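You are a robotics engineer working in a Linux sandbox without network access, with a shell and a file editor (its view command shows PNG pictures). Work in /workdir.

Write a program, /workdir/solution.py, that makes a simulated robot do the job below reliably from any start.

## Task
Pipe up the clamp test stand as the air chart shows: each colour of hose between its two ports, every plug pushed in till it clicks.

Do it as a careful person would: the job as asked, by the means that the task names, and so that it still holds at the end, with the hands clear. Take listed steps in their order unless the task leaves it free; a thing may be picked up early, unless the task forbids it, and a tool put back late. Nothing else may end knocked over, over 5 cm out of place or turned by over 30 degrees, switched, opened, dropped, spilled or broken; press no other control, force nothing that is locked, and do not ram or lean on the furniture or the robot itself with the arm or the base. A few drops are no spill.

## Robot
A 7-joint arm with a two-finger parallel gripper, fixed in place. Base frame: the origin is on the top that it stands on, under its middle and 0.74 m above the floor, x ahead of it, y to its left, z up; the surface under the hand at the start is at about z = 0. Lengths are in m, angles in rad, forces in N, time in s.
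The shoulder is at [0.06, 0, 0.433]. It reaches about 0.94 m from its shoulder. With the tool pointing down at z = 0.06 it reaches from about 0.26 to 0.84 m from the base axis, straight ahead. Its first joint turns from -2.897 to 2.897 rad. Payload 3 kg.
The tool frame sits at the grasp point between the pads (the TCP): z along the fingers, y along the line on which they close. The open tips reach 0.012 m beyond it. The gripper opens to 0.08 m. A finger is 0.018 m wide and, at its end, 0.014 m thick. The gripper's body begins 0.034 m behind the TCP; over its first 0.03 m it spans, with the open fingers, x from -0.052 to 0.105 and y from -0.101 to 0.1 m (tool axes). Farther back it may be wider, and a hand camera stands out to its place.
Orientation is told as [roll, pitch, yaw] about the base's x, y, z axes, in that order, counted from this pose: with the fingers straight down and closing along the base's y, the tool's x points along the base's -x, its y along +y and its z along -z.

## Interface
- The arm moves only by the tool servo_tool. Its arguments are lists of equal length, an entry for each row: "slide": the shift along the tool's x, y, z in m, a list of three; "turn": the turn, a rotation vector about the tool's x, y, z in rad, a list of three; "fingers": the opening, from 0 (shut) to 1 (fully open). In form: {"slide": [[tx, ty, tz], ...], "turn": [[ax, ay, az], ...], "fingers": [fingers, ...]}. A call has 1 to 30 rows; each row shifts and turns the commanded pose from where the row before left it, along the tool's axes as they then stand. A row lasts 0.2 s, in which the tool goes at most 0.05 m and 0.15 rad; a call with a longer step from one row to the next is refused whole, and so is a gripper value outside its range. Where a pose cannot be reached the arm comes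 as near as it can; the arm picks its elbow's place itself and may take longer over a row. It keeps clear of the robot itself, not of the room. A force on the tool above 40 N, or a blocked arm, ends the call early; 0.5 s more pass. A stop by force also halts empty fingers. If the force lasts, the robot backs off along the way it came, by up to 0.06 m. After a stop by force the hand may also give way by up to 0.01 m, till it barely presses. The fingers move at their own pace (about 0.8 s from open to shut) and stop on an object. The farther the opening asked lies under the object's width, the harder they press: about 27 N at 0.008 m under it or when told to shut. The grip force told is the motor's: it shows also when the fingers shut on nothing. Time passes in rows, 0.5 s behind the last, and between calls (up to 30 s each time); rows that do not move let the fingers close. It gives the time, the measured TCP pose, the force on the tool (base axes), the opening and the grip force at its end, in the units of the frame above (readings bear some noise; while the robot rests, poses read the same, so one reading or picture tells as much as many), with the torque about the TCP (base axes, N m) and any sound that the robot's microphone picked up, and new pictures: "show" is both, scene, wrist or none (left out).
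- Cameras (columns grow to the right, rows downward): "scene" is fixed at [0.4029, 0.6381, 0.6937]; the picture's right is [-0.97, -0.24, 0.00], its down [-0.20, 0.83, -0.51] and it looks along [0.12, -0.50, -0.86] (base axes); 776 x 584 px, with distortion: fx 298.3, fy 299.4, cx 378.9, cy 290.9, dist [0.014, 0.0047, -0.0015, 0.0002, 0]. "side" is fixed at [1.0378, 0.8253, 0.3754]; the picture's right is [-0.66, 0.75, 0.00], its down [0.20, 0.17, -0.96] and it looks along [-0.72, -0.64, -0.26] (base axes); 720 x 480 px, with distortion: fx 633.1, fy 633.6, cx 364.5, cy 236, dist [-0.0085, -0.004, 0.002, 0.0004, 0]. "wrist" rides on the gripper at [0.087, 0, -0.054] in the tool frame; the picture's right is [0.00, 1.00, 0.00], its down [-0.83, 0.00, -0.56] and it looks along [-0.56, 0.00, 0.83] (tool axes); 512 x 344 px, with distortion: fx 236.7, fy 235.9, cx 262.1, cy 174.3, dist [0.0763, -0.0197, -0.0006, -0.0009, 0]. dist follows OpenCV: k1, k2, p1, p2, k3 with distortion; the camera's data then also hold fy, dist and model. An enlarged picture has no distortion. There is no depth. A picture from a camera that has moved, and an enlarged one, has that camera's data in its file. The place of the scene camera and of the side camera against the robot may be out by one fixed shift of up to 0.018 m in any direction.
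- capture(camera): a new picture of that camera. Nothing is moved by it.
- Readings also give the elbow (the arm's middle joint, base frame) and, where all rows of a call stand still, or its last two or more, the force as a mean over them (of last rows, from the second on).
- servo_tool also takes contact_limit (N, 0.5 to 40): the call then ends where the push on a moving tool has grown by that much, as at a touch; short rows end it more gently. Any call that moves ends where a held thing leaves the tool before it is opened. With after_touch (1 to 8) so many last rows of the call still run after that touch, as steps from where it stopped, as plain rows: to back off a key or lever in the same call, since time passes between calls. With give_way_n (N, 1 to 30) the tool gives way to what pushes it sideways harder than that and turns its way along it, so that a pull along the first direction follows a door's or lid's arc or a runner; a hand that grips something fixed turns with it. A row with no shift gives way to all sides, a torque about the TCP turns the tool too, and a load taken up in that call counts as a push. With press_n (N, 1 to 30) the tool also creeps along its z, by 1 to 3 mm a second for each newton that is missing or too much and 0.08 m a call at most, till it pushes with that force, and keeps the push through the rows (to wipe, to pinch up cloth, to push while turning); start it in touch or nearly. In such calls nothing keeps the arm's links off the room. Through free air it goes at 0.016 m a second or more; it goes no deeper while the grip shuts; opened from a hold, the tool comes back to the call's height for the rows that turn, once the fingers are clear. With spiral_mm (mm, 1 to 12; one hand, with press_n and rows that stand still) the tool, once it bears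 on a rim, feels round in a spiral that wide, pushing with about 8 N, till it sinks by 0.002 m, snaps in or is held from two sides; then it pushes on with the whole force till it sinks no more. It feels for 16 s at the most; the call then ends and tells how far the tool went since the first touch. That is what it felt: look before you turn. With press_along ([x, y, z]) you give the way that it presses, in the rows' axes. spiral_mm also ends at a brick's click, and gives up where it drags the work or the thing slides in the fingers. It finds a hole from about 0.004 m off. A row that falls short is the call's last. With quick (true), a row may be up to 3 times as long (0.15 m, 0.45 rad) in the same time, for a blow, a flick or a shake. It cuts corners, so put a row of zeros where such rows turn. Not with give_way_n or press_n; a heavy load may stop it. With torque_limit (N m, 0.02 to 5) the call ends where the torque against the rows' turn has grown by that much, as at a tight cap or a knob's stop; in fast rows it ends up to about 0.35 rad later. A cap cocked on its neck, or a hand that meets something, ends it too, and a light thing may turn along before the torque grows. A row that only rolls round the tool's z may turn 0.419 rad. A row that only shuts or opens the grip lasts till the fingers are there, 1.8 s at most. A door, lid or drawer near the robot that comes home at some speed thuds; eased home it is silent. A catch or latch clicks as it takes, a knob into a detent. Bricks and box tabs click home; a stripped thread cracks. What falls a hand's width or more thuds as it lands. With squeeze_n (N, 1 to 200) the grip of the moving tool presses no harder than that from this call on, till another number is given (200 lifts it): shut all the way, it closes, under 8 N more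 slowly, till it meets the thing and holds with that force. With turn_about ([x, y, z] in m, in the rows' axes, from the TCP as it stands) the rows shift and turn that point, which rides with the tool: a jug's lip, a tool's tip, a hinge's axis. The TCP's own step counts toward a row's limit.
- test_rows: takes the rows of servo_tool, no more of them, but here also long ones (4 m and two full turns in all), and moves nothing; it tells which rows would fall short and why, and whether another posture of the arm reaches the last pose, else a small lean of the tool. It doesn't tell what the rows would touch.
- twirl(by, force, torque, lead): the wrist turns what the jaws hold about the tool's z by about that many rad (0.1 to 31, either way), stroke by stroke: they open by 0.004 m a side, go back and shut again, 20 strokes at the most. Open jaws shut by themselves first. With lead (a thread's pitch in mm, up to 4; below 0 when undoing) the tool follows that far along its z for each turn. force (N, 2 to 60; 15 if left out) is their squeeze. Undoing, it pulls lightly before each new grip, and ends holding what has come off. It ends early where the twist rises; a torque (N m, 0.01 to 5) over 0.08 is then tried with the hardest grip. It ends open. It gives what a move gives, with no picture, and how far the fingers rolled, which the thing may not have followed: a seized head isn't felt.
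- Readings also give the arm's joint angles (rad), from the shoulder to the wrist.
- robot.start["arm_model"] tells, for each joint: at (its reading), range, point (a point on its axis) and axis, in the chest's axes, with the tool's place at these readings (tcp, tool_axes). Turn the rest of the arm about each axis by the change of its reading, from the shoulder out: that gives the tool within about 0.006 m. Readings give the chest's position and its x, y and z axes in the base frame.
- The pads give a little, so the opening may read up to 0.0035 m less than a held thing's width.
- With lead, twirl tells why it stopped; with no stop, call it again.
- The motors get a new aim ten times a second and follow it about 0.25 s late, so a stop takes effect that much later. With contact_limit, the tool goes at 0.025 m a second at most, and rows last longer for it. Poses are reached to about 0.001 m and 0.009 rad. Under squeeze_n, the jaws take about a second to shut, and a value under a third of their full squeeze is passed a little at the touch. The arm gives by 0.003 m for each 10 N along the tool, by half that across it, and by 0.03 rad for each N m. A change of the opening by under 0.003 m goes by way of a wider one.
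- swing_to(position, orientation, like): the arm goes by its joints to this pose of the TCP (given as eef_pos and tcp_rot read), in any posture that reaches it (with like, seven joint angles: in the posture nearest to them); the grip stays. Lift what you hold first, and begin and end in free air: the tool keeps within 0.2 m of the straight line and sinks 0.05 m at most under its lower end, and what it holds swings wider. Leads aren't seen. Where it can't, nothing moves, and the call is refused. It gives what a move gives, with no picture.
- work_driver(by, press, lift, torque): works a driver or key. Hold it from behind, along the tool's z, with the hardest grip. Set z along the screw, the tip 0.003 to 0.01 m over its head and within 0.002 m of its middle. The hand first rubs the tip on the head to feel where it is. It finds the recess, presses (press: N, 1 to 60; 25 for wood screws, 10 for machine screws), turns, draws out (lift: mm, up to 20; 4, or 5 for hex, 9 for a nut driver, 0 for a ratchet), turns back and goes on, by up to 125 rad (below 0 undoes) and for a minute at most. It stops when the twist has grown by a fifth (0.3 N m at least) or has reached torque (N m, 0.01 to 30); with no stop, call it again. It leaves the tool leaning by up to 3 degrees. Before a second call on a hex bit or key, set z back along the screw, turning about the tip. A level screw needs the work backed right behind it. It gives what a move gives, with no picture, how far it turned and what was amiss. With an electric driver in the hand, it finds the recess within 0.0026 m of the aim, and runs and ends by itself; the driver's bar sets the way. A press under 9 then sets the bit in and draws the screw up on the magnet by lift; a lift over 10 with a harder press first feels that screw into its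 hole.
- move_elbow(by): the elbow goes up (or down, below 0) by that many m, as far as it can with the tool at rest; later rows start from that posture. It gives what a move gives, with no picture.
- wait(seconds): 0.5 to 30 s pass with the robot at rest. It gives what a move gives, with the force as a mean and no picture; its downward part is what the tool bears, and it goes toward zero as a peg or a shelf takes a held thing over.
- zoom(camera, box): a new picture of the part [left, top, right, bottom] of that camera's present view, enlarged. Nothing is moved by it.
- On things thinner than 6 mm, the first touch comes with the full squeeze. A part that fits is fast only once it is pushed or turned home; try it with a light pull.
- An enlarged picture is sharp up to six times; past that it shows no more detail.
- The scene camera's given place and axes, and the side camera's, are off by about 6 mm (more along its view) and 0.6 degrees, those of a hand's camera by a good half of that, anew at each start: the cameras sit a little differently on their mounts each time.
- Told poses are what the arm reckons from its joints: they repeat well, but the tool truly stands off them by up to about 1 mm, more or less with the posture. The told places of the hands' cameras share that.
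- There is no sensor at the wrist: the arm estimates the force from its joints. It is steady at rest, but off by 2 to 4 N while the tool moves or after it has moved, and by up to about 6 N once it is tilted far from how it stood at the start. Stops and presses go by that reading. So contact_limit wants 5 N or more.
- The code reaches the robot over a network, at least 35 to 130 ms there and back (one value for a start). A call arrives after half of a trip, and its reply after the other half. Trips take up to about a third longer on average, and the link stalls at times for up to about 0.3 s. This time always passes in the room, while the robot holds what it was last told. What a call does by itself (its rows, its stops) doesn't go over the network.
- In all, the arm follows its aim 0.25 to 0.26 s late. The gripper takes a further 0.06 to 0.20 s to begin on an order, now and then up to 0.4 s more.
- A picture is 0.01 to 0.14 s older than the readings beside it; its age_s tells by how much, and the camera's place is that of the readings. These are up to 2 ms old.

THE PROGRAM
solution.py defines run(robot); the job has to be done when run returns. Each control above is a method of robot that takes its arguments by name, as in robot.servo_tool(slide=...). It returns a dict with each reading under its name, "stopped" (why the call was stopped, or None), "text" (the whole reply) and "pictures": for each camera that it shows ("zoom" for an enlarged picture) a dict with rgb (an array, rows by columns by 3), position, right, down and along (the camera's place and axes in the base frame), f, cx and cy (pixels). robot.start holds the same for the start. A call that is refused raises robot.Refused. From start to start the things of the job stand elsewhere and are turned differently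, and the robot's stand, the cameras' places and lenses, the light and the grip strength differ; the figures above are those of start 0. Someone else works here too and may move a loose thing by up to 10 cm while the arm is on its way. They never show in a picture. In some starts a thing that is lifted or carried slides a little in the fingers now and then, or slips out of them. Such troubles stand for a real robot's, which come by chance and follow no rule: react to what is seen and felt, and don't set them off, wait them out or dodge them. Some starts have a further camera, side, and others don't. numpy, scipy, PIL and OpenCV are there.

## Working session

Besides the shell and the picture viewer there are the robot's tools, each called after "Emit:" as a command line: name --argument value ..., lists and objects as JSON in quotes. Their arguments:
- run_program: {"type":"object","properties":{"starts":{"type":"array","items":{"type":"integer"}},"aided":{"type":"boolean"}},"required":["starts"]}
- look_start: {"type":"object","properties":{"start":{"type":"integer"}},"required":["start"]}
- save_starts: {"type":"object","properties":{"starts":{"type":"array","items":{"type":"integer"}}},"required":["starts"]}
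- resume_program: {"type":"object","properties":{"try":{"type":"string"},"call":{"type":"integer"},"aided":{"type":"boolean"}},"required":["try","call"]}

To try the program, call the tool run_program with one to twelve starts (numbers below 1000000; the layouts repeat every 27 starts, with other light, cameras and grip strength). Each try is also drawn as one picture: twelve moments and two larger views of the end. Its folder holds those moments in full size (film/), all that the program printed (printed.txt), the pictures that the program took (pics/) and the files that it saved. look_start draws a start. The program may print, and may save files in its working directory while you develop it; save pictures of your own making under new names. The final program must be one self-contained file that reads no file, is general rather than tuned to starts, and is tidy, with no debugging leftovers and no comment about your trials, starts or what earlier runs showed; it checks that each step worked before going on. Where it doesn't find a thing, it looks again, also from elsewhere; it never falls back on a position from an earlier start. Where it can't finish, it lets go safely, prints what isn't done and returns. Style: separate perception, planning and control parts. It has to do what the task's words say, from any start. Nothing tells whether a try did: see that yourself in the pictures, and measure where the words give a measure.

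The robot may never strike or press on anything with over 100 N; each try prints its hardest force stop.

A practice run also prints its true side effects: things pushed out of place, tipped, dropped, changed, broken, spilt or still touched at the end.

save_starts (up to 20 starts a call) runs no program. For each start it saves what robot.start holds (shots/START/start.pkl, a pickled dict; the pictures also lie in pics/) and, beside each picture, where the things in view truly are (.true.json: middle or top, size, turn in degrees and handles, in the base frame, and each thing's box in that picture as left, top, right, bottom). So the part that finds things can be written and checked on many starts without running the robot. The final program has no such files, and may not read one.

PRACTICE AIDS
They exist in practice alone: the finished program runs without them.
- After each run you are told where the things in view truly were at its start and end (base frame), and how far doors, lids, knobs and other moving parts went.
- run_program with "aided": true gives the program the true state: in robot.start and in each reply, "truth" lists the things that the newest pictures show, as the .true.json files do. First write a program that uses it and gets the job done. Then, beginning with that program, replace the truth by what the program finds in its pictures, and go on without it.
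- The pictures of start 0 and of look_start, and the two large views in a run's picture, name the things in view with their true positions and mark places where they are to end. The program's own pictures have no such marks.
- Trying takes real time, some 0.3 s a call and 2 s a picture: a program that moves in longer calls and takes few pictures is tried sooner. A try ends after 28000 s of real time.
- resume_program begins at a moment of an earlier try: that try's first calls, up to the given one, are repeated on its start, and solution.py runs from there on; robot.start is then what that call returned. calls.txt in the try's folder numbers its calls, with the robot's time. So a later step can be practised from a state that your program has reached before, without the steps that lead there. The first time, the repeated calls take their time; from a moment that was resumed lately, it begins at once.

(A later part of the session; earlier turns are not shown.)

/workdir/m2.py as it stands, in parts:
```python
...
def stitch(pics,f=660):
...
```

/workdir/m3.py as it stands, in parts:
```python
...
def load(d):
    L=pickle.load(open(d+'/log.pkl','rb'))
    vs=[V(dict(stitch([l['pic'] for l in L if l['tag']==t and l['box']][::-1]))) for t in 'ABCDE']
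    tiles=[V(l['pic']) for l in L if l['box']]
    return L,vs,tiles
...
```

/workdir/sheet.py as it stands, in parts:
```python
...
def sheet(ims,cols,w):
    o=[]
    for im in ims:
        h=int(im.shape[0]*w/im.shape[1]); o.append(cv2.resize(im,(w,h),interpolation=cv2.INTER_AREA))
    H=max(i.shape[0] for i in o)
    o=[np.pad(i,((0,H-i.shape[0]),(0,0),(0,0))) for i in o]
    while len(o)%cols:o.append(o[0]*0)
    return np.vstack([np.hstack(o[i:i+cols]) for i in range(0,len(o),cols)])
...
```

View /workdir/v/a.png

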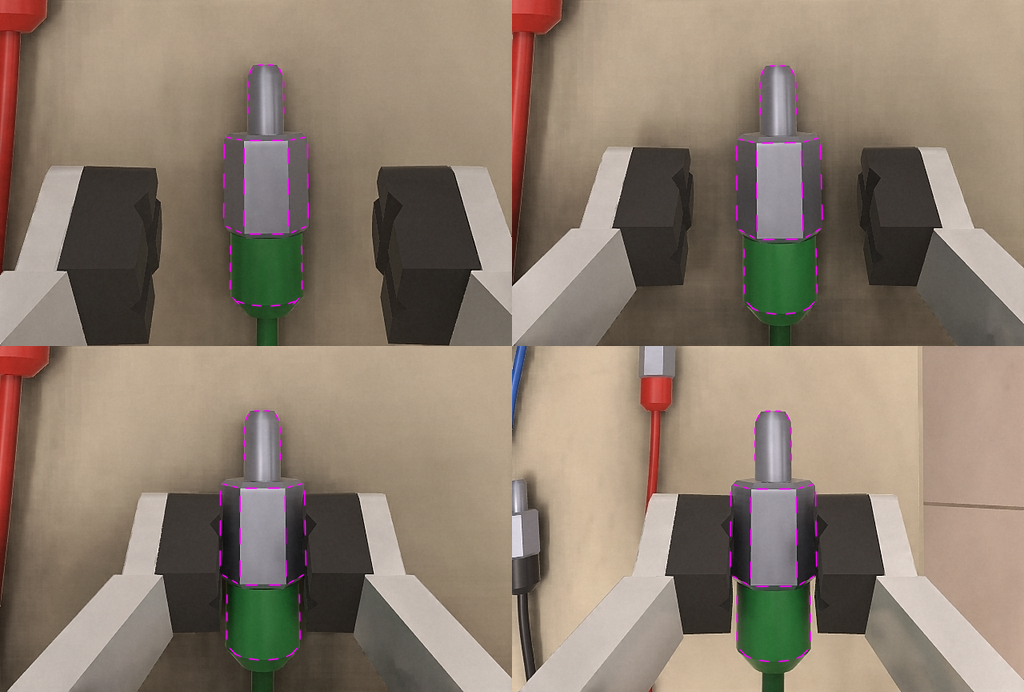

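```bash
cd /workdir && ls && cat build.sh && cat src/00_head.py src/10_pictures.py src/12_fit.py
```

```text
base.py
build.sh
k1.py
m1.py
m2.py
m3.py
m4.py
m5.py
m6.py
pics
runs
sheet.py
shots
show.py
sol.py
solution.py
src
start0
t1.py
v
#!/bin/bash
cd /workdir; cat src/[0-8]*.py > sol.py; cp sol.py solution.py
for f in "$@"; do cat $f >> solution.py; done
"""Pipe up the clamp test stand as its air chart shows.

The plugs lie flat and the ports face up.  So a plug is taken with the hand
leaning 45 degrees over its hose and put in with the hand leaning 45 degrees
the other way; in both poses the hand camera sees the plug from the side.

Parts: known shapes, perception, planning, control.  Units are m, N and, for
the hand's heading and lean, degrees.
"""
import itertools
from dataclasses import dataclass, field, replace

import cv2
import numpy as np
from scipy import ndimage, sparse
from scipy.optimize import least_squares, linear_sum_assignment
from scipy.sparse.csgraph import dijkstra
from scipy.spatial import cKDTree
from scipy.spatial.transform import Rotation

# =============================================================================
# Known shapes.  The stand's frame lies on the bench under the middle valve
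# port, x along the row of valve ports and y toward the bench's front edge.
# =============================================================================

UP = np.array([0.0, 0.0, 1.0])
COLOURS = ("red", "blue", "black", "green", "yellow")

PORTS = {
    "valve SUPPLY": (0.084, 0.0, 0.0585),
    "valve GRIP": (0.042, 0.0, 0.0585),
    "valve FREE": (0.0, 0.0, 0.0585),
    "valve LIFT": (-0.042, 0.0, 0.0585),
    "valve DROP": (-0.084, 0.0, 0.0585),
    "regulator AIR": (0.212, 0.006, 0.0585),
    "clamp CLOSE": (0.143, -0.086, 0.0705),
    "clamp OPEN": (0.232, -0.086, 0.0705),
    "pin unit UP": (-0.153, -0.061, 0.0705),
    "pin unit DOWN": (-0.242, -0.061, 0.0705),
}
PORT_RADIUS = 0.009

# Boxes are (x from, x to, y from, y to, z from, z to).
PLATE = (-0.328, 0.328, -0.116, 0.047, 0.0, 0.010)
FITTINGS = (
    (-0.108, 0.108, -0.018, 0.034, 0.0, 0.042),     # valve block
    (-0.096, 0.054, -0.086, -0.018, 0.0, 0.050),    # solenoids
    (0.192, 0.276, -0.006, 0.038, 0.0, 0.042),      # regulator
    (0.244, 0.276, 0.0, 0.032, 0.0, 0.066),         # its knob
    (0.126, 0.249, -0.098, -0.054, 0.0, 0.054),     # clamp cylinder
    (0.250, 0.290, -0.096, -0.054, 0.0, 0.080),     # clamp head
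    (0.275, 0.330, -0.084, -0.066, 0.08, 0.110),    # clamp lever
    (-0.259, -0.136, -0.073, -0.029, 0.0, 0.054),   # pin unit
    (-0.320, -0.259, -0.063, -0.037, 0.0, 0.045),   # its pin
    (0.276, 0.345, -0.005, 0.024, 0.0, 0.032),      # supply line
    (0.328, 0.360, -0.400, 0.005, 0.0, 0.024),
)
BENCH_FRONT = 0.28                  # the bench's edge, in the stand's frame
CHART_FRONT = -0.12                 # the chart's foot stays behind the plate

# The robot's own mounting, in the base frame.
ROBOT_MOUNT = (
    (-0.24, 0.150, -0.18, 0.218, 0.072, 0.101),     # platform
    (-0.14, 0.135, -0.10, 0.150, 0.0, 0.30),        # foot
    (-0.23, -0.13, 0.09, 0.190, 0.1, 1.0),          # camera pole
)

# A plug, measured from its middle toward its nose.
PLUG_HALF = 0.0225
PLUG_REST = 0.007                   # height of its axis when it lies flat
SHOULDER = 0.0095                   # the face that seats on the port
COLLAR_AT = -0.015
HEX_RADIUS = 0.00808
HEX_SPAN = (-0.0077, 0.0087)
HOSE_LENGTH = 0.40
HOSE_RADIUS = 0.002


def unit(v):
    return v / np.linalg.norm(v, axis=-1, keepdims=True)


def rotation(vector):
    return Rotation.from_rotvec(vector).as_matrix()


def heading_vector(degrees):
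    a = np.radians(degrees)
    return np.stack([np.cos(a), np.sin(a), np.zeros_like(a)], -1)


def heading_of(v):
    return np.degrees(np.arctan2(v[..., 1], v[..., 0]))


def box_corners(box):
    return np.array(list(itertools.product(box[0:2], box[2:4], box[4:6])))


@dataclass
class Frame:
    """A place and three axes (the columns of `axes`)."""
    origin: np.ndarray
    axes: np.ndarray

    def to_base(self, points):
        return np.asarray(points) @ self.axes.T + self.origin

    def to_local(self, points):
        return (np.asarray(points) - self.origin) @ self.axes

    def shifted(self, by):
        return Frame(self.origin + by, self.axes)


@dataclass
class Part:
    """A plug or a port: its middle, its axis and a mark of its roll."""
    centre: np.ndarray
    axis: np.ndarray
    flat: np.ndarray

    def moved(self, step):
        turn = rotation(step[3:])
        return Part(self.centre + step[:3], turn @ self.axis, turn @ self.flat)

    def within(self, frame):
        return Part(frame.to_local(self.centre), self.axis @ frame.axes, self.flat @ frame.axes)

    def carried_by(self, frame):
        return Part(frame.to_base(self.centre), frame.axes @ self.axis, frame.axes @ self.flat)

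    def point(self, along):
        return self.centre + np.multiply.outer(along, self.axis)


def port_boxes():
    r = PORT_RADIUS
    return tuple((x - r, x + r, y - r, y + r, 0.0, z) for x, y, z in PORTS.values())


def floor_height(local):
    """Height of the bench or the stand's plate under points of the stand's frame."""
    x, y = local[..., 0], local[..., 1]
    return PLATE[5] * ((x > PLATE[0]) & (x < PLATE[1]) & (y > PLATE[2]) & (y < PLATE[3]))


# =============================================================================
# Perception
# =============================================================================

class Picture:
    """An enlarged, hence undistorted, picture with its camera."""

    def __init__(self, data, mount=np.zeros(6)):
        self.rgb = np.asarray(data["rgb"], np.float32)
        self.f = float(data["f"])
        self.middle = np.array([data["cx"], data["cy"]], float)
        axes = np.column_stack([data["right"], data["down"], data["along"]])
        self.told = Frame(np.array(data["position"], float), Rotation.from_matrix(axes).as_matrix())
        self.remount(mount)

    def remount(self, mount):
        """Correct the told camera pose by a shift and a turn in its own axes."""
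        self.camera = Frame(self.told.to_base(mount[:3]), self.told.axes @ rotation(mount[3:]))
        self.eye = self.camera.origin

    def project(self, points):
        local = self.camera.to_local(points)
        return self.middle + self.f * local[..., :2] / np.maximum(local[..., 2:], 1e-6)

    def rays(self, pixels):
        flat = (np.asarray(pixels) - self.middle) / self.f
        return flat @ self.camera.axes[:, :2].T + self.camera.axes[:, 2]

    def scale(self, point):
        """Pixels to the metre at a point."""
        return self.f / self.camera.to_local(point)[2]

    def shows(self, points):
        pixels = self.project(points)
        return np.all((pixels > 1) & (pixels < np.array(self.rgb.shape[1::-1]) - 2), -1)

    def colours_at(self, points):
        return lookup(self.rgb, self.project(points))


def lookup(image, pixels):
    """Bilinear samples of an image at a two-dimensional array of pixels."""
    return cv2.remap(image, np.asarray(pixels, np.float32), None, cv2.INTER_LINEAR,
                     borderMode=cv2.BORDER_REPLICATE)


def plane_grid(xs, ys, z):
    x, y = np.meshgrid(xs, ys)
    return np.stack([x, y, np.full_like(x, z)], -1)


def disc(radius):
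    return cv2.getStructuringElement(cv2.MORPH_ELLIPSE, (2 * radius + 1, 2 * radius + 1))


# ---- the stand --------------------------------------------------------------

def centre_of_hole(picture, guess):
    """Fit a circle to the rim of a dark hole; None if it is no port's hole."""
    spokes = heading_vector(np.arange(0.0, 360.0, 10.0))
    radii = np.arange(0.0015, 0.0058, 0.0001)
    design = np.column_stack([spokes[:, :2], np.ones(len(spokes))])
    centre = guess.copy()
    for _ in range(2):
        grey = picture.colours_at(centre + spokes[:, None] * radii[:, None]).mean(-1)
        rise = np.maximum(np.diff(grey, axis=1), 1e-3) ** 3
        rim = rise @ (radii[1:] - 0.00005) / rise.sum(1)
        circle = np.linalg.lstsq(design, rim, rcond=None)[0]
        centre[:2] += circle[:2]
    is_round = np.std(rim - design @ circle) < 0.00025
    return centre if is_round and 0.0033 < circle[2] < 0.0046 else None


def find_holes(picture):
    """Dark discs in bright rings, placed at the ports' mean height."""
    step, height = 0.0007, 0.064
    rows, columns = picture.rgb.shape[:2]
    rays = picture.rays([(0, 0), (columns, 0), (0, rows), (columns, rows)])
    corners = picture.eye + rays * (height - picture.eye[2]) / np.minimum(rays[:, 2:], -0.5)
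    low, high = corners.min(0), corners.max(0)
    grid = plane_grid(np.arange(low[0], high[0], step), np.arange(low[1], high[1], step), height)
    grey = cv2.GaussianBlur(np.log(picture.colours_at(grid).mean(-1) + 10), (0, 0), 0.8)

    def ring(radius, count):
        shifts = np.rint(heading_vector(np.arange(count) * 360.0 / count) * radius / step)
        return np.array([np.roll(grey, (int(dy), int(dx)), (0, 1)) for dx, dy, _ in shifts])

    contrast = ring(0.0055, 16).min(0) - np.maximum(grey, ring(0.0021, 8).max(0))
    contrast *= ndimage.binary_erosion(picture.shows(grid), iterations=10)
    peaks = (contrast == ndimage.maximum_filter(contrast, 11)) & (contrast > 0.15)
    centres = [centre_of_hole(picture, guess) for guess in grid[peaks]]
    return [centre for centre in centres if centre is not None]


def level_frame(x, y, yaw):
    return Frame(np.array([x, y, 0.0]), rotation(UP * yaw))


def locate_stand(pictures):
    """The stand's frame and the hand camera's mounting error, from the ports' holes.

    Returns None unless enough of the pattern of ports is seen.
    """
    seen = [(picture, hole) for picture in pictures for hole in find_holes(picture)]
    if len(seen) < 7:
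        return None
    model = np.array(list(PORTS.values()))
    holes = np.array([hole for _, hole in seen])

    def gaps(place):
        return np.linalg.norm((holes[:, None] - level_frame(*place).to_base(model))[..., :2], axis=2)

    guesses = [(*(hole - rotation(UP * yaw) @ port)[:2], yaw)
               for hole in holes for port in model[1:4] for yaw in np.linspace(-0.5, 0.5, 21)]
    place = min(guesses, key=lambda guess: np.minimum(gaps(guess).min(0), 0.02).sum())
    matches = [(picture, picture.project(hole), gap.argmin())
               for (picture, hole), gap in zip(seen, gaps(place)) if gap.min() < 0.02]
    if len({port for _, _, port in matches}) < 7:
        return None

    def misfit(x):
        for picture in pictures:
            picture.remount(x[3:])
        ports = level_frame(*x[:3]).to_base(model)
        errors = [picture.project(ports[port]) - pixel for picture, pixel, port in matches]
        return np.concatenate(errors + [x[3:6] * 100, x[6:] * 50])

    start = np.concatenate([place, np.zeros(6)])
    rough = least_squares(misfit, start, loss="soft_l1", x_scale=0.01).x
    best = least_squares(misfit, rough, loss="cauchy", f_scale=0.7, x_scale=0.01).x
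    if np.median(np.abs(misfit(best))) > 1.0:
        return None
    return level_frame(*best[:3]), best[3:]


# ---- exact poses of plugs and ports, from their edges -----------------------

def facing(part, eye):
    """Unit vectors across a part's axis, toward the eye and sideways, and the eye's distance."""
    toward = eye - part.centre
    toward = toward - (toward @ part.axis) * part.axis
    distance = np.linalg.norm(toward)
    return toward / distance, np.cross(part.axis, toward / distance), distance


def pieces(line):
    return np.stack([line[:-1], line[1:]], 1)


def flanks(part, eye, start, end, count):
    """Both sides of a turned surface between two (along, radius) stations."""
    toward, side, distance = facing(part, eye)
    along, radius = np.linspace(start, end, count + 1).T
    middle = part.point(along) + np.outer(radius ** 2 / distance, toward)
    half = np.outer(radius * np.sqrt(np.maximum(1 - (radius / distance) ** 2, 0.01)), side)
    return [pieces(middle + half), pieces(middle - half)]


def arc(part, eye, along, radius, angles):
    toward, side, _ = facing(part, eye)
    spokes = heading_vector(np.asarray(angles, float))[:, :2] @ np.array([toward, side])
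    return pieces(part.point(along) + radius * spokes)


def plug_edges(plug, eye):
    """The edges that a plug shows to the eye, as short straight pieces."""
    edges = (flanks(plug, eye, (0.0125, 0.0035), (0.0200, 0.0035), 3)
             + flanks(plug, eye, (0.0201, 0.0035), (0.0225, 0.0024), 1)
             + flanks(plug, eye, (-0.0198, 0.00675), (-0.0105, 0.00675), 3)
             + flanks(plug, eye, (-0.0222, 0.0046), (-0.0200, 0.00675), 1))
    from_nose = (eye - plug.point(PLUG_HALF)) @ plug.axis > 0
    edges.append(arc(plug, eye, PLUG_HALF, 0.0024, np.array([-55, 0, 55]) + 180 * from_nose))
    edges.append(arc(plug, eye, -0.0200, 0.00675, np.linspace(-60, 60, 5)))
    across = np.array([plug.flat, np.cross(plug.axis, plug.flat)])
    normals = heading_vector(np.arange(6) * 60.0)[:, :2] @ across
    corners = heading_vector(np.arange(7) * 60.0 - 30)[:, :2] @ across * HEX_RADIUS
    shown = normals @ unit(eye - plug.centre) > 0.2
    for k in range(6):
        if shown[k] or shown[k - 1]:
            edges.append(pieces(plug.point(np.linspace(*HEX_SPAN, 4)) + corners[k]))
        if shown[k]:
            edges += [pieces(plug.point(end) + np.linspace(corners[k], corners[k + 1], 3))
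                      for end in HEX_SPAN]
    return np.concatenate(edges)


def port_edges(port, eye):
    """The edges of a port's ring, seen from the side and a little above."""
    return np.concatenate(
        flanks(port, eye, (-0.0100, PORT_RADIUS), (-0.0015, PORT_RADIUS), 4)
        + [arc(port, eye, 0.0, 0.0040, np.linspace(0, 360, 13)),
           arc(port, eye, 0.0, 0.0078, np.linspace(120, 240, 6)),
           arc(port, eye, -0.0012, PORT_RADIUS, np.linspace(-60, 60, 6))])


class EdgeFitter:
    """Lays the edges of a known shape on those of a close picture."""

    ALONG = np.linspace(0.1, 0.9, 7)[:, None]

    def __init__(self, picture, edges_of):
        self.picture, self.edges_of = picture, edges_of
        self.tone = np.log(picture.rgb + 25)

    def _pixels(self, edges):
        """Sample points on each piece, and the piece's normal, in the picture."""
        ends = self.picture.project(edges)
        run = ends[:, 1] - ends[:, 0]
        return ends[:, None, 0] + self.ALONG * run[:, None], unit(run[:, ::-1] * (1, -1) + 1e-9)

    def search(self, guesses, reach, keep=3):
        """Shift each guess across the view by up to `reach`; the best ones first."""
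        picture = self.picture
        scale = picture.scale(guesses[0].centre)
        cell = 0.00025
        shrink = 1 / (cell * scale)
        small = cv2.resize(self.tone, None, fx=shrink, fy=shrink, interpolation=cv2.INTER_AREA)
        small = cv2.GaussianBlur(small, (0, 0), 0.8)
        gy, gx = np.gradient(small, axis=(0, 1))
        xx, xy, yy = (gx * gx).mean(-1), (gx * gy).mean(-1), (gy * gy).mean(-1)
        span = int(reach / cell)
        margin = 2 * span + 1
        double_angle = np.stack([xx - yy, 2 * xy]) / (xx + yy + 0.02 ** 2)
        double_angle = np.pad(double_angle, ((0, 0), (margin, margin), (margin, margin)))
        limit = np.array(double_angle.shape[:0:-1]) - margin
        found = []
        for guess in guesses:
            points, normals = self._pixels(self.edges_of(guess, picture.eye))
            cells = np.rint((points[:, ::3] + 0.5) * shrink - 0.5).astype(int) + margin - span
            score = np.zeros((margin, margin), np.float32)
            for piece, (nx, ny) in zip(np.clip(cells, 0, limit), normals):
                window = sum(double_angle[:, y:y + margin, x:x + margin] for x, y in piece)
                score += (nx * nx - ny * ny) * window[0] + 2 * nx * ny * window[1]
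            dy, dx = np.unravel_index(score.argmax(), score.shape)
            shift = picture.camera.axes[:, :2] @ (dx - span, dy - span) * cell
            found.append((score.max() / np.sqrt(len(normals)), replace(guess, centre=guess.centre + shift)))
        found.sort(key=lambda item: -item[0])
        return [part for _, part in found[:keep]]

    def _measure(self, edges, reach, scale):
        """For each piece: offset (m) to the strongest edge nearby, its strength, the normal."""
        points, normals = self._pixels(edges)
        step = 0.00005
        count = int(reach / step) + 6
        offsets = np.arange(-count, count + 1) * step
        probes = points[:, :, None] + normals[:, None, None] * offsets[:, None] * scale
        profiles = lookup(self.tone, probes.reshape(-1, len(offsets), 2))
        profiles = profiles.reshape(len(edges), -1, len(offsets), 3).mean(1)
        slope = ndimage.gaussian_filter1d(profiles, 1.6, axis=1, order=1)
        slope = np.sqrt((slope ** 2).mean(-1))
        is_peak = (slope >= np.roll(slope, 1, 1)) & (slope >= np.roll(slope, -1, 1))
        favour = np.sqrt(slope) * is_peak * np.exp(-0.7 * (offsets / reach) ** 2)
        best = favour[:, 6:-6].argmax(1) + 6
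        left, top, right = (slope[np.arange(len(edges)), best + k] for k in (-1, 0, 1))
        fine = np.clip(0.5 * (left - right) / np.minimum(left - 2 * top + right, -1e-9), -1, 1)
        strength = top ** 2 / (top ** 2 + 0.006 ** 2) * self.picture.shows(edges).all(1)
        return offsets[best] + fine * step, strength, normals

    def refine(self, part, firmness):
        """Returns the fitted part and the share of its edges that were found.

        `firmness` weighs how little it may shift (three numbers) and turn (three more).
        """
        picture = self.picture
        firmness = np.asarray(firmness, float)
        total = np.zeros(6)
        for reach in (0.0009, 0.0007, 0.0005, 0.0004, 0.0003, 0.0003):
            scale = picture.scale(part.centre)
            edges = self.edges_of(part, picture.eye)
            offsets, strength, normals = self._measure(edges, reach, scale)
            middles = edges.mean(1)
            arms = middles - part.centre
            motions = [np.broadcast_to(e, arms.shape) for e in np.eye(3)]
            motions += [np.cross(e, arms) for e in np.eye(3)]
            here = picture.project(middles)
            jacobian = np.column_stack([
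                ((picture.project(middles + 1e-5 * motion) - here) * normals).sum(1)
                for motion in motions]) / (1e-5 * scale)
            step = np.zeros(6)
            for tolerance in (reach, reach / 2, reach / 4, reach / 4):
                weight = strength / (1 + ((offsets - jacobian @ step) / tolerance) ** 2) / 0.0001 ** 2
                normal = jacobian.T @ (jacobian * weight[:, None]) + np.diag(firmness ** 2)
                step = np.linalg.solve(normal, jacobian.T @ (weight * offsets) - firmness ** 2 * total)
            total += step
            part = part.moved(step)
        agreement = strength / (1 + ((offsets - jacobian @ step) / 0.00012) ** 4)
        return part, agreement.mean()

    def fit(self, guesses, reach, firmness):
        fits = [self.refine(part, firmness) for part in self.search(guesses, reach)]
        return max(fits, key=lambda item: item[1])


def variants(plug, yaws=(0,), pitches=(0,), rolls=(0,)):
    """The plug turned about its middle by every combination of these angles."""
    side = np.cross(plug.axis, plug.flat)
    turned = []
    for yaw, pitch, roll in itertools.product(yaws, pitches, rolls):
        turn = (rotation(plug.flat * np.radians(yaw)) @ rotation(side * np.radians(pitch))
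                @ rotation(plug.axis * np.radians(roll)))
        turned.append(Part(plug.centre, turn @ plug.axis, turn @ plug.flat))
    return turned
```

```bash
cd /workdir && cat base.py show.py sheet.py t1.py m2.py; ls runs; nproc; free -g
```

```text
import pickle, time, os
import numpy as np, cv2
from scipy.spatial.transform import Rotation as Rot
R0=np.diag([-1.,1.,-1.])
def pose_of(r):
    return np.array(r['eef_pos'],float), Rot.from_euler('xyz',r['tcp_rot']).as_matrix()@R0
class Arm:
    def __init__(s,robot):
        s.robot=robot; s.r=robot.start; s.f=1.0; s.log=[]
    def rows(s,p,R,step=0.04,ast=0.13):
        p0,Ra=pose_of(s.r)
        rv=Rot.from_matrix(Ra.T@R).as_rotvec()
        n=int(max(1,np.ceil(np.linalg.norm(p-p0)/step),np.ceil(np.linalg.norm(rv)/ast)))
        sl=[];tu=[];Rc=Ra
        for i in range(n):
            sl.append((Rc.T@(p-p0)/n).tolist());tu.append((rv/n).tolist());Rc=Rc@Rot.from_rotvec(rv/n).as_matrix()
        return sl,tu
    def move(s,p,R,f=None,step=0.04,ast=0.13,**kw):
        if f is not None: s.f=f
        p=np.array(p,float)
        sl,tu=s.rows(p,R,step,ast)
        for i in range(0,len(sl),30):
            s.r=s.robot.servo_tool(slide=sl[i:i+30],turn=tu[i:i+30],fingers=[s.f]*len(sl[i:i+30]),**kw)
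            if s.r['stopped']: break
        q,Q=pose_of(s.r)
        print('move',np.round(p,4),'err mm',np.round((q-p)*1000,1),'rot',np.round(Rot.from_matrix(Q@R.T).as_rotvec(),4),'F',s.r['ft_force'],'w',s.r['grip_width'],'stop',s.r['stopped'],'t',s.r['time_s'],'q',s.r['joint angles'])
        return s.r
    def shot(s,cam,box=None,tag=''):
        t=time.time()
        r=s.robot.capture(camera=cam) if box is None else s.robot.zoom(camera=cam,box=[int(b) for b in box])
        pic=list(r['pictures'].values())[0]
        s.log.append(dict(tag=tag,cam=cam,box=box,pic=pic,read={k:v for k,v in s.r.items() if k!='pictures'},truth=r.get('truth')))
        pass
        s.last=r
        return pic
    def save(s): pickle.dump(s.log,open('log.pkl','wb'))
def proj(pic,P):
    d=np.asarray(P)-pic['position']; z=d@pic['along']
    return np.stack([pic['cx']+pic['f']*(d@pic['right'])/z,pic['cy']+pic.get('fy',pic['f'])*(d@pic['down'])/z],-1)
def Rz(a): return Rot.from_euler('z',a,degrees=True).as_matrix()
def Ry(a): return Rot.from_euler('y',a,degrees=True).as_matrix()
class Kin:
    def __init__(s,start):
        m=start['arm_model']; c=np.array(start['chest position'])
        s.at=np.array(m['at']); s.lo,s.hi=np.array(m['range']).T
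        s.pt=np.array(m['point'])+c; s.ax=np.array(m['axis']); s.ax/=np.linalg.norm(s.ax,axis=1)[:,None]
        s.tcp=np.array(m['tcp'])+c; s.R=Rot.from_matrix(np.array(m['tool_axes']).T).as_matrix()
        s.K=[np.cross(np.eye(3),a) for a in s.ax]; s.K2=[k@k for k in s.K]
    def fk(s,q):
        R=np.eye(3);t=np.zeros(3);P=[];A=[]
        for i,d in enumerate(q-s.at):
            P.append(R@s.pt[i]+t);A.append(R@s.ax[i])
            R=R@(np.eye(3)+np.sin(d)*s.K[i]+(1-np.cos(d))*s.K2[i]); t=P[-1]-R@s.pt[i]
        return R@s.tcp+t,R@s.R,np.array(P),np.array(A)
    def ik(s,p,R,q,it=60,centre=0.0):
        q=np.array(q,float)
        for k in range(it):
            x,Q,P,A=s.fk(q)
            e=np.r_[p-x,0.3*Rot.from_matrix(R@Q.T).as_rotvec()]
            if np.linalg.norm(e)<1e-4 and (centre==0 or k>it-8): break
            J=np.vstack([np.cross(A,x-P).T,0.3*A.T])
            Ji=J.T@np.linalg.inv(J@J.T+1e-4*np.eye(6))
            dq=Ji@e
            if centre and k<it-8:
                g=np.exp(-(q-s.lo)/.3)-np.exp(-(s.hi-q)/.3)-0.05*q*np.array([0,0,1,0,0,0,0])
                dq+=centre*(g-Ji@(J@g))
            dq*=min(1,0.4/np.abs(dq).max())
            q=np.clip(q+dq,s.lo,s.hi)
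        return q,np.linalg.norm(e)
def hand(phi,pitch):
    """tool x has azimuth phi; pitch>0: fingers point toward phi"""
    return Rz(phi-180)@Ry(pitch)@R0
def swing(a,p,R,like=None):
    kw={} if like is None else dict(like=[float(x) for x in like])
    t=time.time()
    a.r=a.robot.swing_to(position=[float(x) for x in p],orientation=Rot.from_matrix(R@R0.T).as_euler('xyz').tolist(),**kw)
    q,Q=pose_of(a.r)
    print('swing',np.round(p,4),'err mm',np.round((q-p)*1000,1),'rot',np.round(Rot.from_matrix(Q@R.T).as_rotvec(),4),'F',a.r['ft_force'],'stop',a.r['stopped'],'t',a.r['time_s'],'q',a.r['joint angles'],'like',np.round(like,3) if like is not None else None,round(time.time()-t,1))
def watch(a,cam,P,w=0.12,tag=''):
    pic=a.robot.start['pictures'].get(cam) if cam!='wrist' else None
    if pic is None: pic=a.robot.capture(camera=cam)['pictures'][cam]
    P=np.array(P);u=proj(pic,P);h=w/2*pic['f']/((P-pic['position'])@pic['along'])
    H,W=pic['rgb'].shape[:2]
    return a.shot(cam,[max(0,u[0]-h),max(0,u[1]-h*2/3),min(W,u[0]+h),min(H,u[1]+h*2/3)],tag)
def plugs(a,c):
    return [(t['centre'],t['yaw'],t['tilt']) for t in a.last['truth'] if t['name']==c+' air plug']
def hold(a,n=2,f=None,**kw):
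    if f is not None:a.f=f
    a.r=a.robot.servo_tool(slide=[[0,0,0]]*n,turn=[[0,0,0]]*n,fingers=[a.f]*n,**kw)
    print('hold',a.r['eef_pos'],a.r['tcp_rot'],a.r['ft_force'],a.r['grip_width'],a.r['finger_force'],a.r['stopped'],a.r['time_s'])
import pickle,cv2,sys,glob
from sheet import sheet
d=sorted(glob.glob('runs/*'))[-1] if len(sys.argv)<2 or sys.argv[1]=='-' else glob.glob('runs/%s*'%sys.argv[1])[0]
L=pickle.load(open(d+'/log.pkl','rb'))
idx=range(len(L)) if len(sys.argv)<3 else eval(sys.argv[2])
ims=[]
for i in idx:
    im=L[i]['pic']['rgb'][:,:,::-1].copy();cv2.putText(im,'%d %s'%(i,L[i]['tag']),(5,20),0,.6,(255,0,255),2);ims.append(im)
cv2.imwrite('v/a.png',sheet(ims,int(sys.argv[3]) if len(sys.argv)>3 else 3,int(sys.argv[4]) if len(sys.argv)>4 else 512))
import pickle,sys,numpy as np,cv2
def sheet(ims,cols,w):
    o=[]
    for im in ims:
        h=int(im.shape[0]*w/im.shape[1]); o.append(cv2.resize(im,(w,h),interpolation=cv2.INTER_AREA))
    H=max(i.shape[0] for i in o)
    o=[np.pad(i,((0,H-i.shape[0]),(0,0),(0,0))) for i in o]
    while len(o)%cols:o.append(o[0]*0)
    return np.vstack([np.hstack(o[i:i+cols]) for i in range(0,len(o),cols)])
if __name__=='__main__':
  for cam in ['scene','side','wrist']:
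    for k,rng in enumerate([range(0,9),range(9,18),range(18,27)]):
        ims=[]
        for s in rng:
            d=pickle.load(open(f'shots/{s}/start.pkl','rb'))
            if cam in d['pictures']:
                im=d['pictures'][cam]['rgb'][:,:,::-1].copy(); cv2.putText(im,str(s),(10,40),0,1.2,(0,255,255),2); ims.append(im)
        cv2.imwrite(f'v/{cam}{k}.png',sheet(ims,3,640))
from sol import *
import pickle,time
from sheet import sheet
from base import pose_of
np.set_printoptions(precision=4,suppress=True,linewidth=200)
def overlay(p,E):
    im=p.rgb.astype(np.uint8)[:,:,::-1].copy()
    for a,b in p.project(E): 
        m=(a+b)/2;cv2.line(im,tuple(np.int32((a*.5+m*.5)*16)),tuple(np.int32((b*.5+m*.5)*16)),(255,0,255),1,cv2.LINE_AA,4)
    return im
if __name__=='__main__':
  for s in [0,2,7,11,19,26]:
    L=pickle.load(open(f'runs/006_start{s}/log.pkl','rb'))
    for tags in ['ABCDE','BD','D']:
        t=time.time();r=locate_stand([Picture(l['pic']) for l in L if l['box'] and l['tag'] in tags])
        print(s,tags,r and (r[0].origin,round(heading_of(r[0].axes[:,0]),2),r[1]),round(time.time()-t,1))
  m=np.array([-0.0011,0.0005,0.0013,0.004,0.0007,0.0003])
  L=pickle.load(open('runs/004_start0/log.pkl','rb'));ims=[]
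  for i in [0,1,3,4]:
    p=Picture(L[i]['pic'],m);g=Part(np.array([.17,.341,.007+.13*(i==4)]),heading_vector(180.),UP)
    t=time.time();f,q=EdgeFitter(p,plug_edges).fit(variants(g,range(-12,13,3),(0,),(0,30)),.008,[50,50,50,3,3,3])
    print(f.centre,heading_of(f.axis).round(1),np.degrees(np.arcsin(f.axis[2])).round(1),f.flat,round(q,2),round(time.time()-t,2),f.within(Frame(*pose_of(L[i]['read']))).centre)
    ims.append(overlay(p,plug_edges(f,p.eye)))
  cv2.imwrite('v/a.png',sheet(ims,2,512))
from base import *
def stitch(pics,f=660):
    xs=[];ys=[]
    for p in pics:
        h,w=p['rgb'].shape[:2]
        xs+=[(0-p['cx'])/p['f'],(w-1-p['cx'])/p['f']];ys+=[(0-p['cy'])/p['f'],(h-1-p['cy'])/p['f']]
    cx,cy=-min(xs)*f,-min(ys)*f;W,H=int((max(xs)-min(xs))*f),int((max(ys)-min(ys))*f)
    out=np.zeros((H,W,3),np.uint8)
    for p in pics:
        k=f/p['f'];M=np.array([[k,0,cx-k*p['cx']],[0,k,cy-k*p['cy']]])
        cv2.warpAffine(p['rgb'],M,(W,H),out,borderMode=cv2.BORDER_TRANSPARENT)
    return dict(pics[0],rgb=out,f=f,cx=cx,cy=cy)
if __name__=='__main__':
    L=pickle.load(open('runs/006_start7/log.pkl','rb'))
    for l in L[7:14]:print(l['box'],{k:(v if k!='rgb' else v.shape) for k,v in l['pic'].items()})
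    ims=[stitch([l['pic'] for l in L if l['tag']==t and l['box']])['rgb'][:,:,::-1] for t in 'AB']
    cv2.imwrite('v/a.png',np.vstack(ims))
003_start0
004_start0
005_start0
006_start0
006_start11
006_start19
006_start2
006_start26
006_start7
2
               total        used        free      shared  buff/cache   available
Mem:               3           0           3           0           0           3
Swap:              0           0           0
```

View /workdir/start0/pics/000_scene.png

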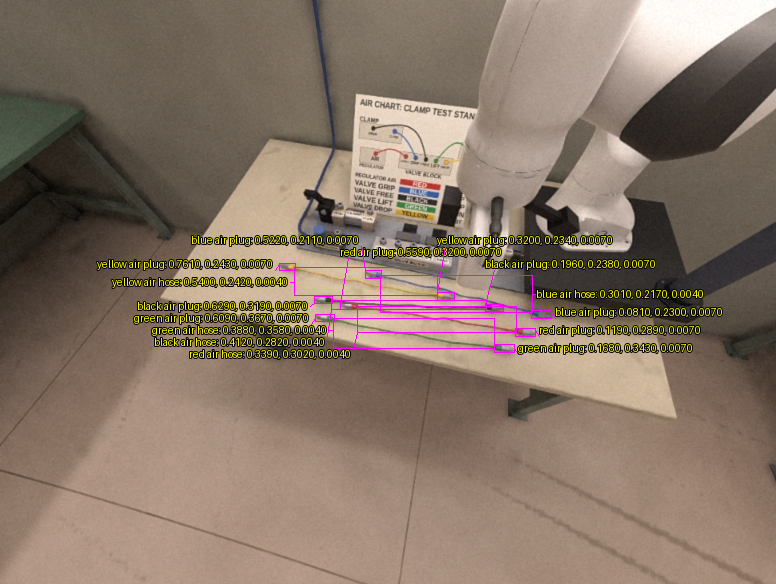

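```bash
cd /workdir && cat > s1.py <<'E'
import sys
from m2 import *
from sheet import sheet
L=pickle.load(open(f'runs/006_start{sys.argv[1]}/log.pkl','rb'))
ims=[stitch([l['pic'] for l in L if l['tag']==t and l['box']])['rgb'][:,:,::-1] for t in 'ABCDE']
cv2.imwrite('v/a.png',sheet(ims,2,900))
E
python s1.py 11
```

```text
(no output)
```

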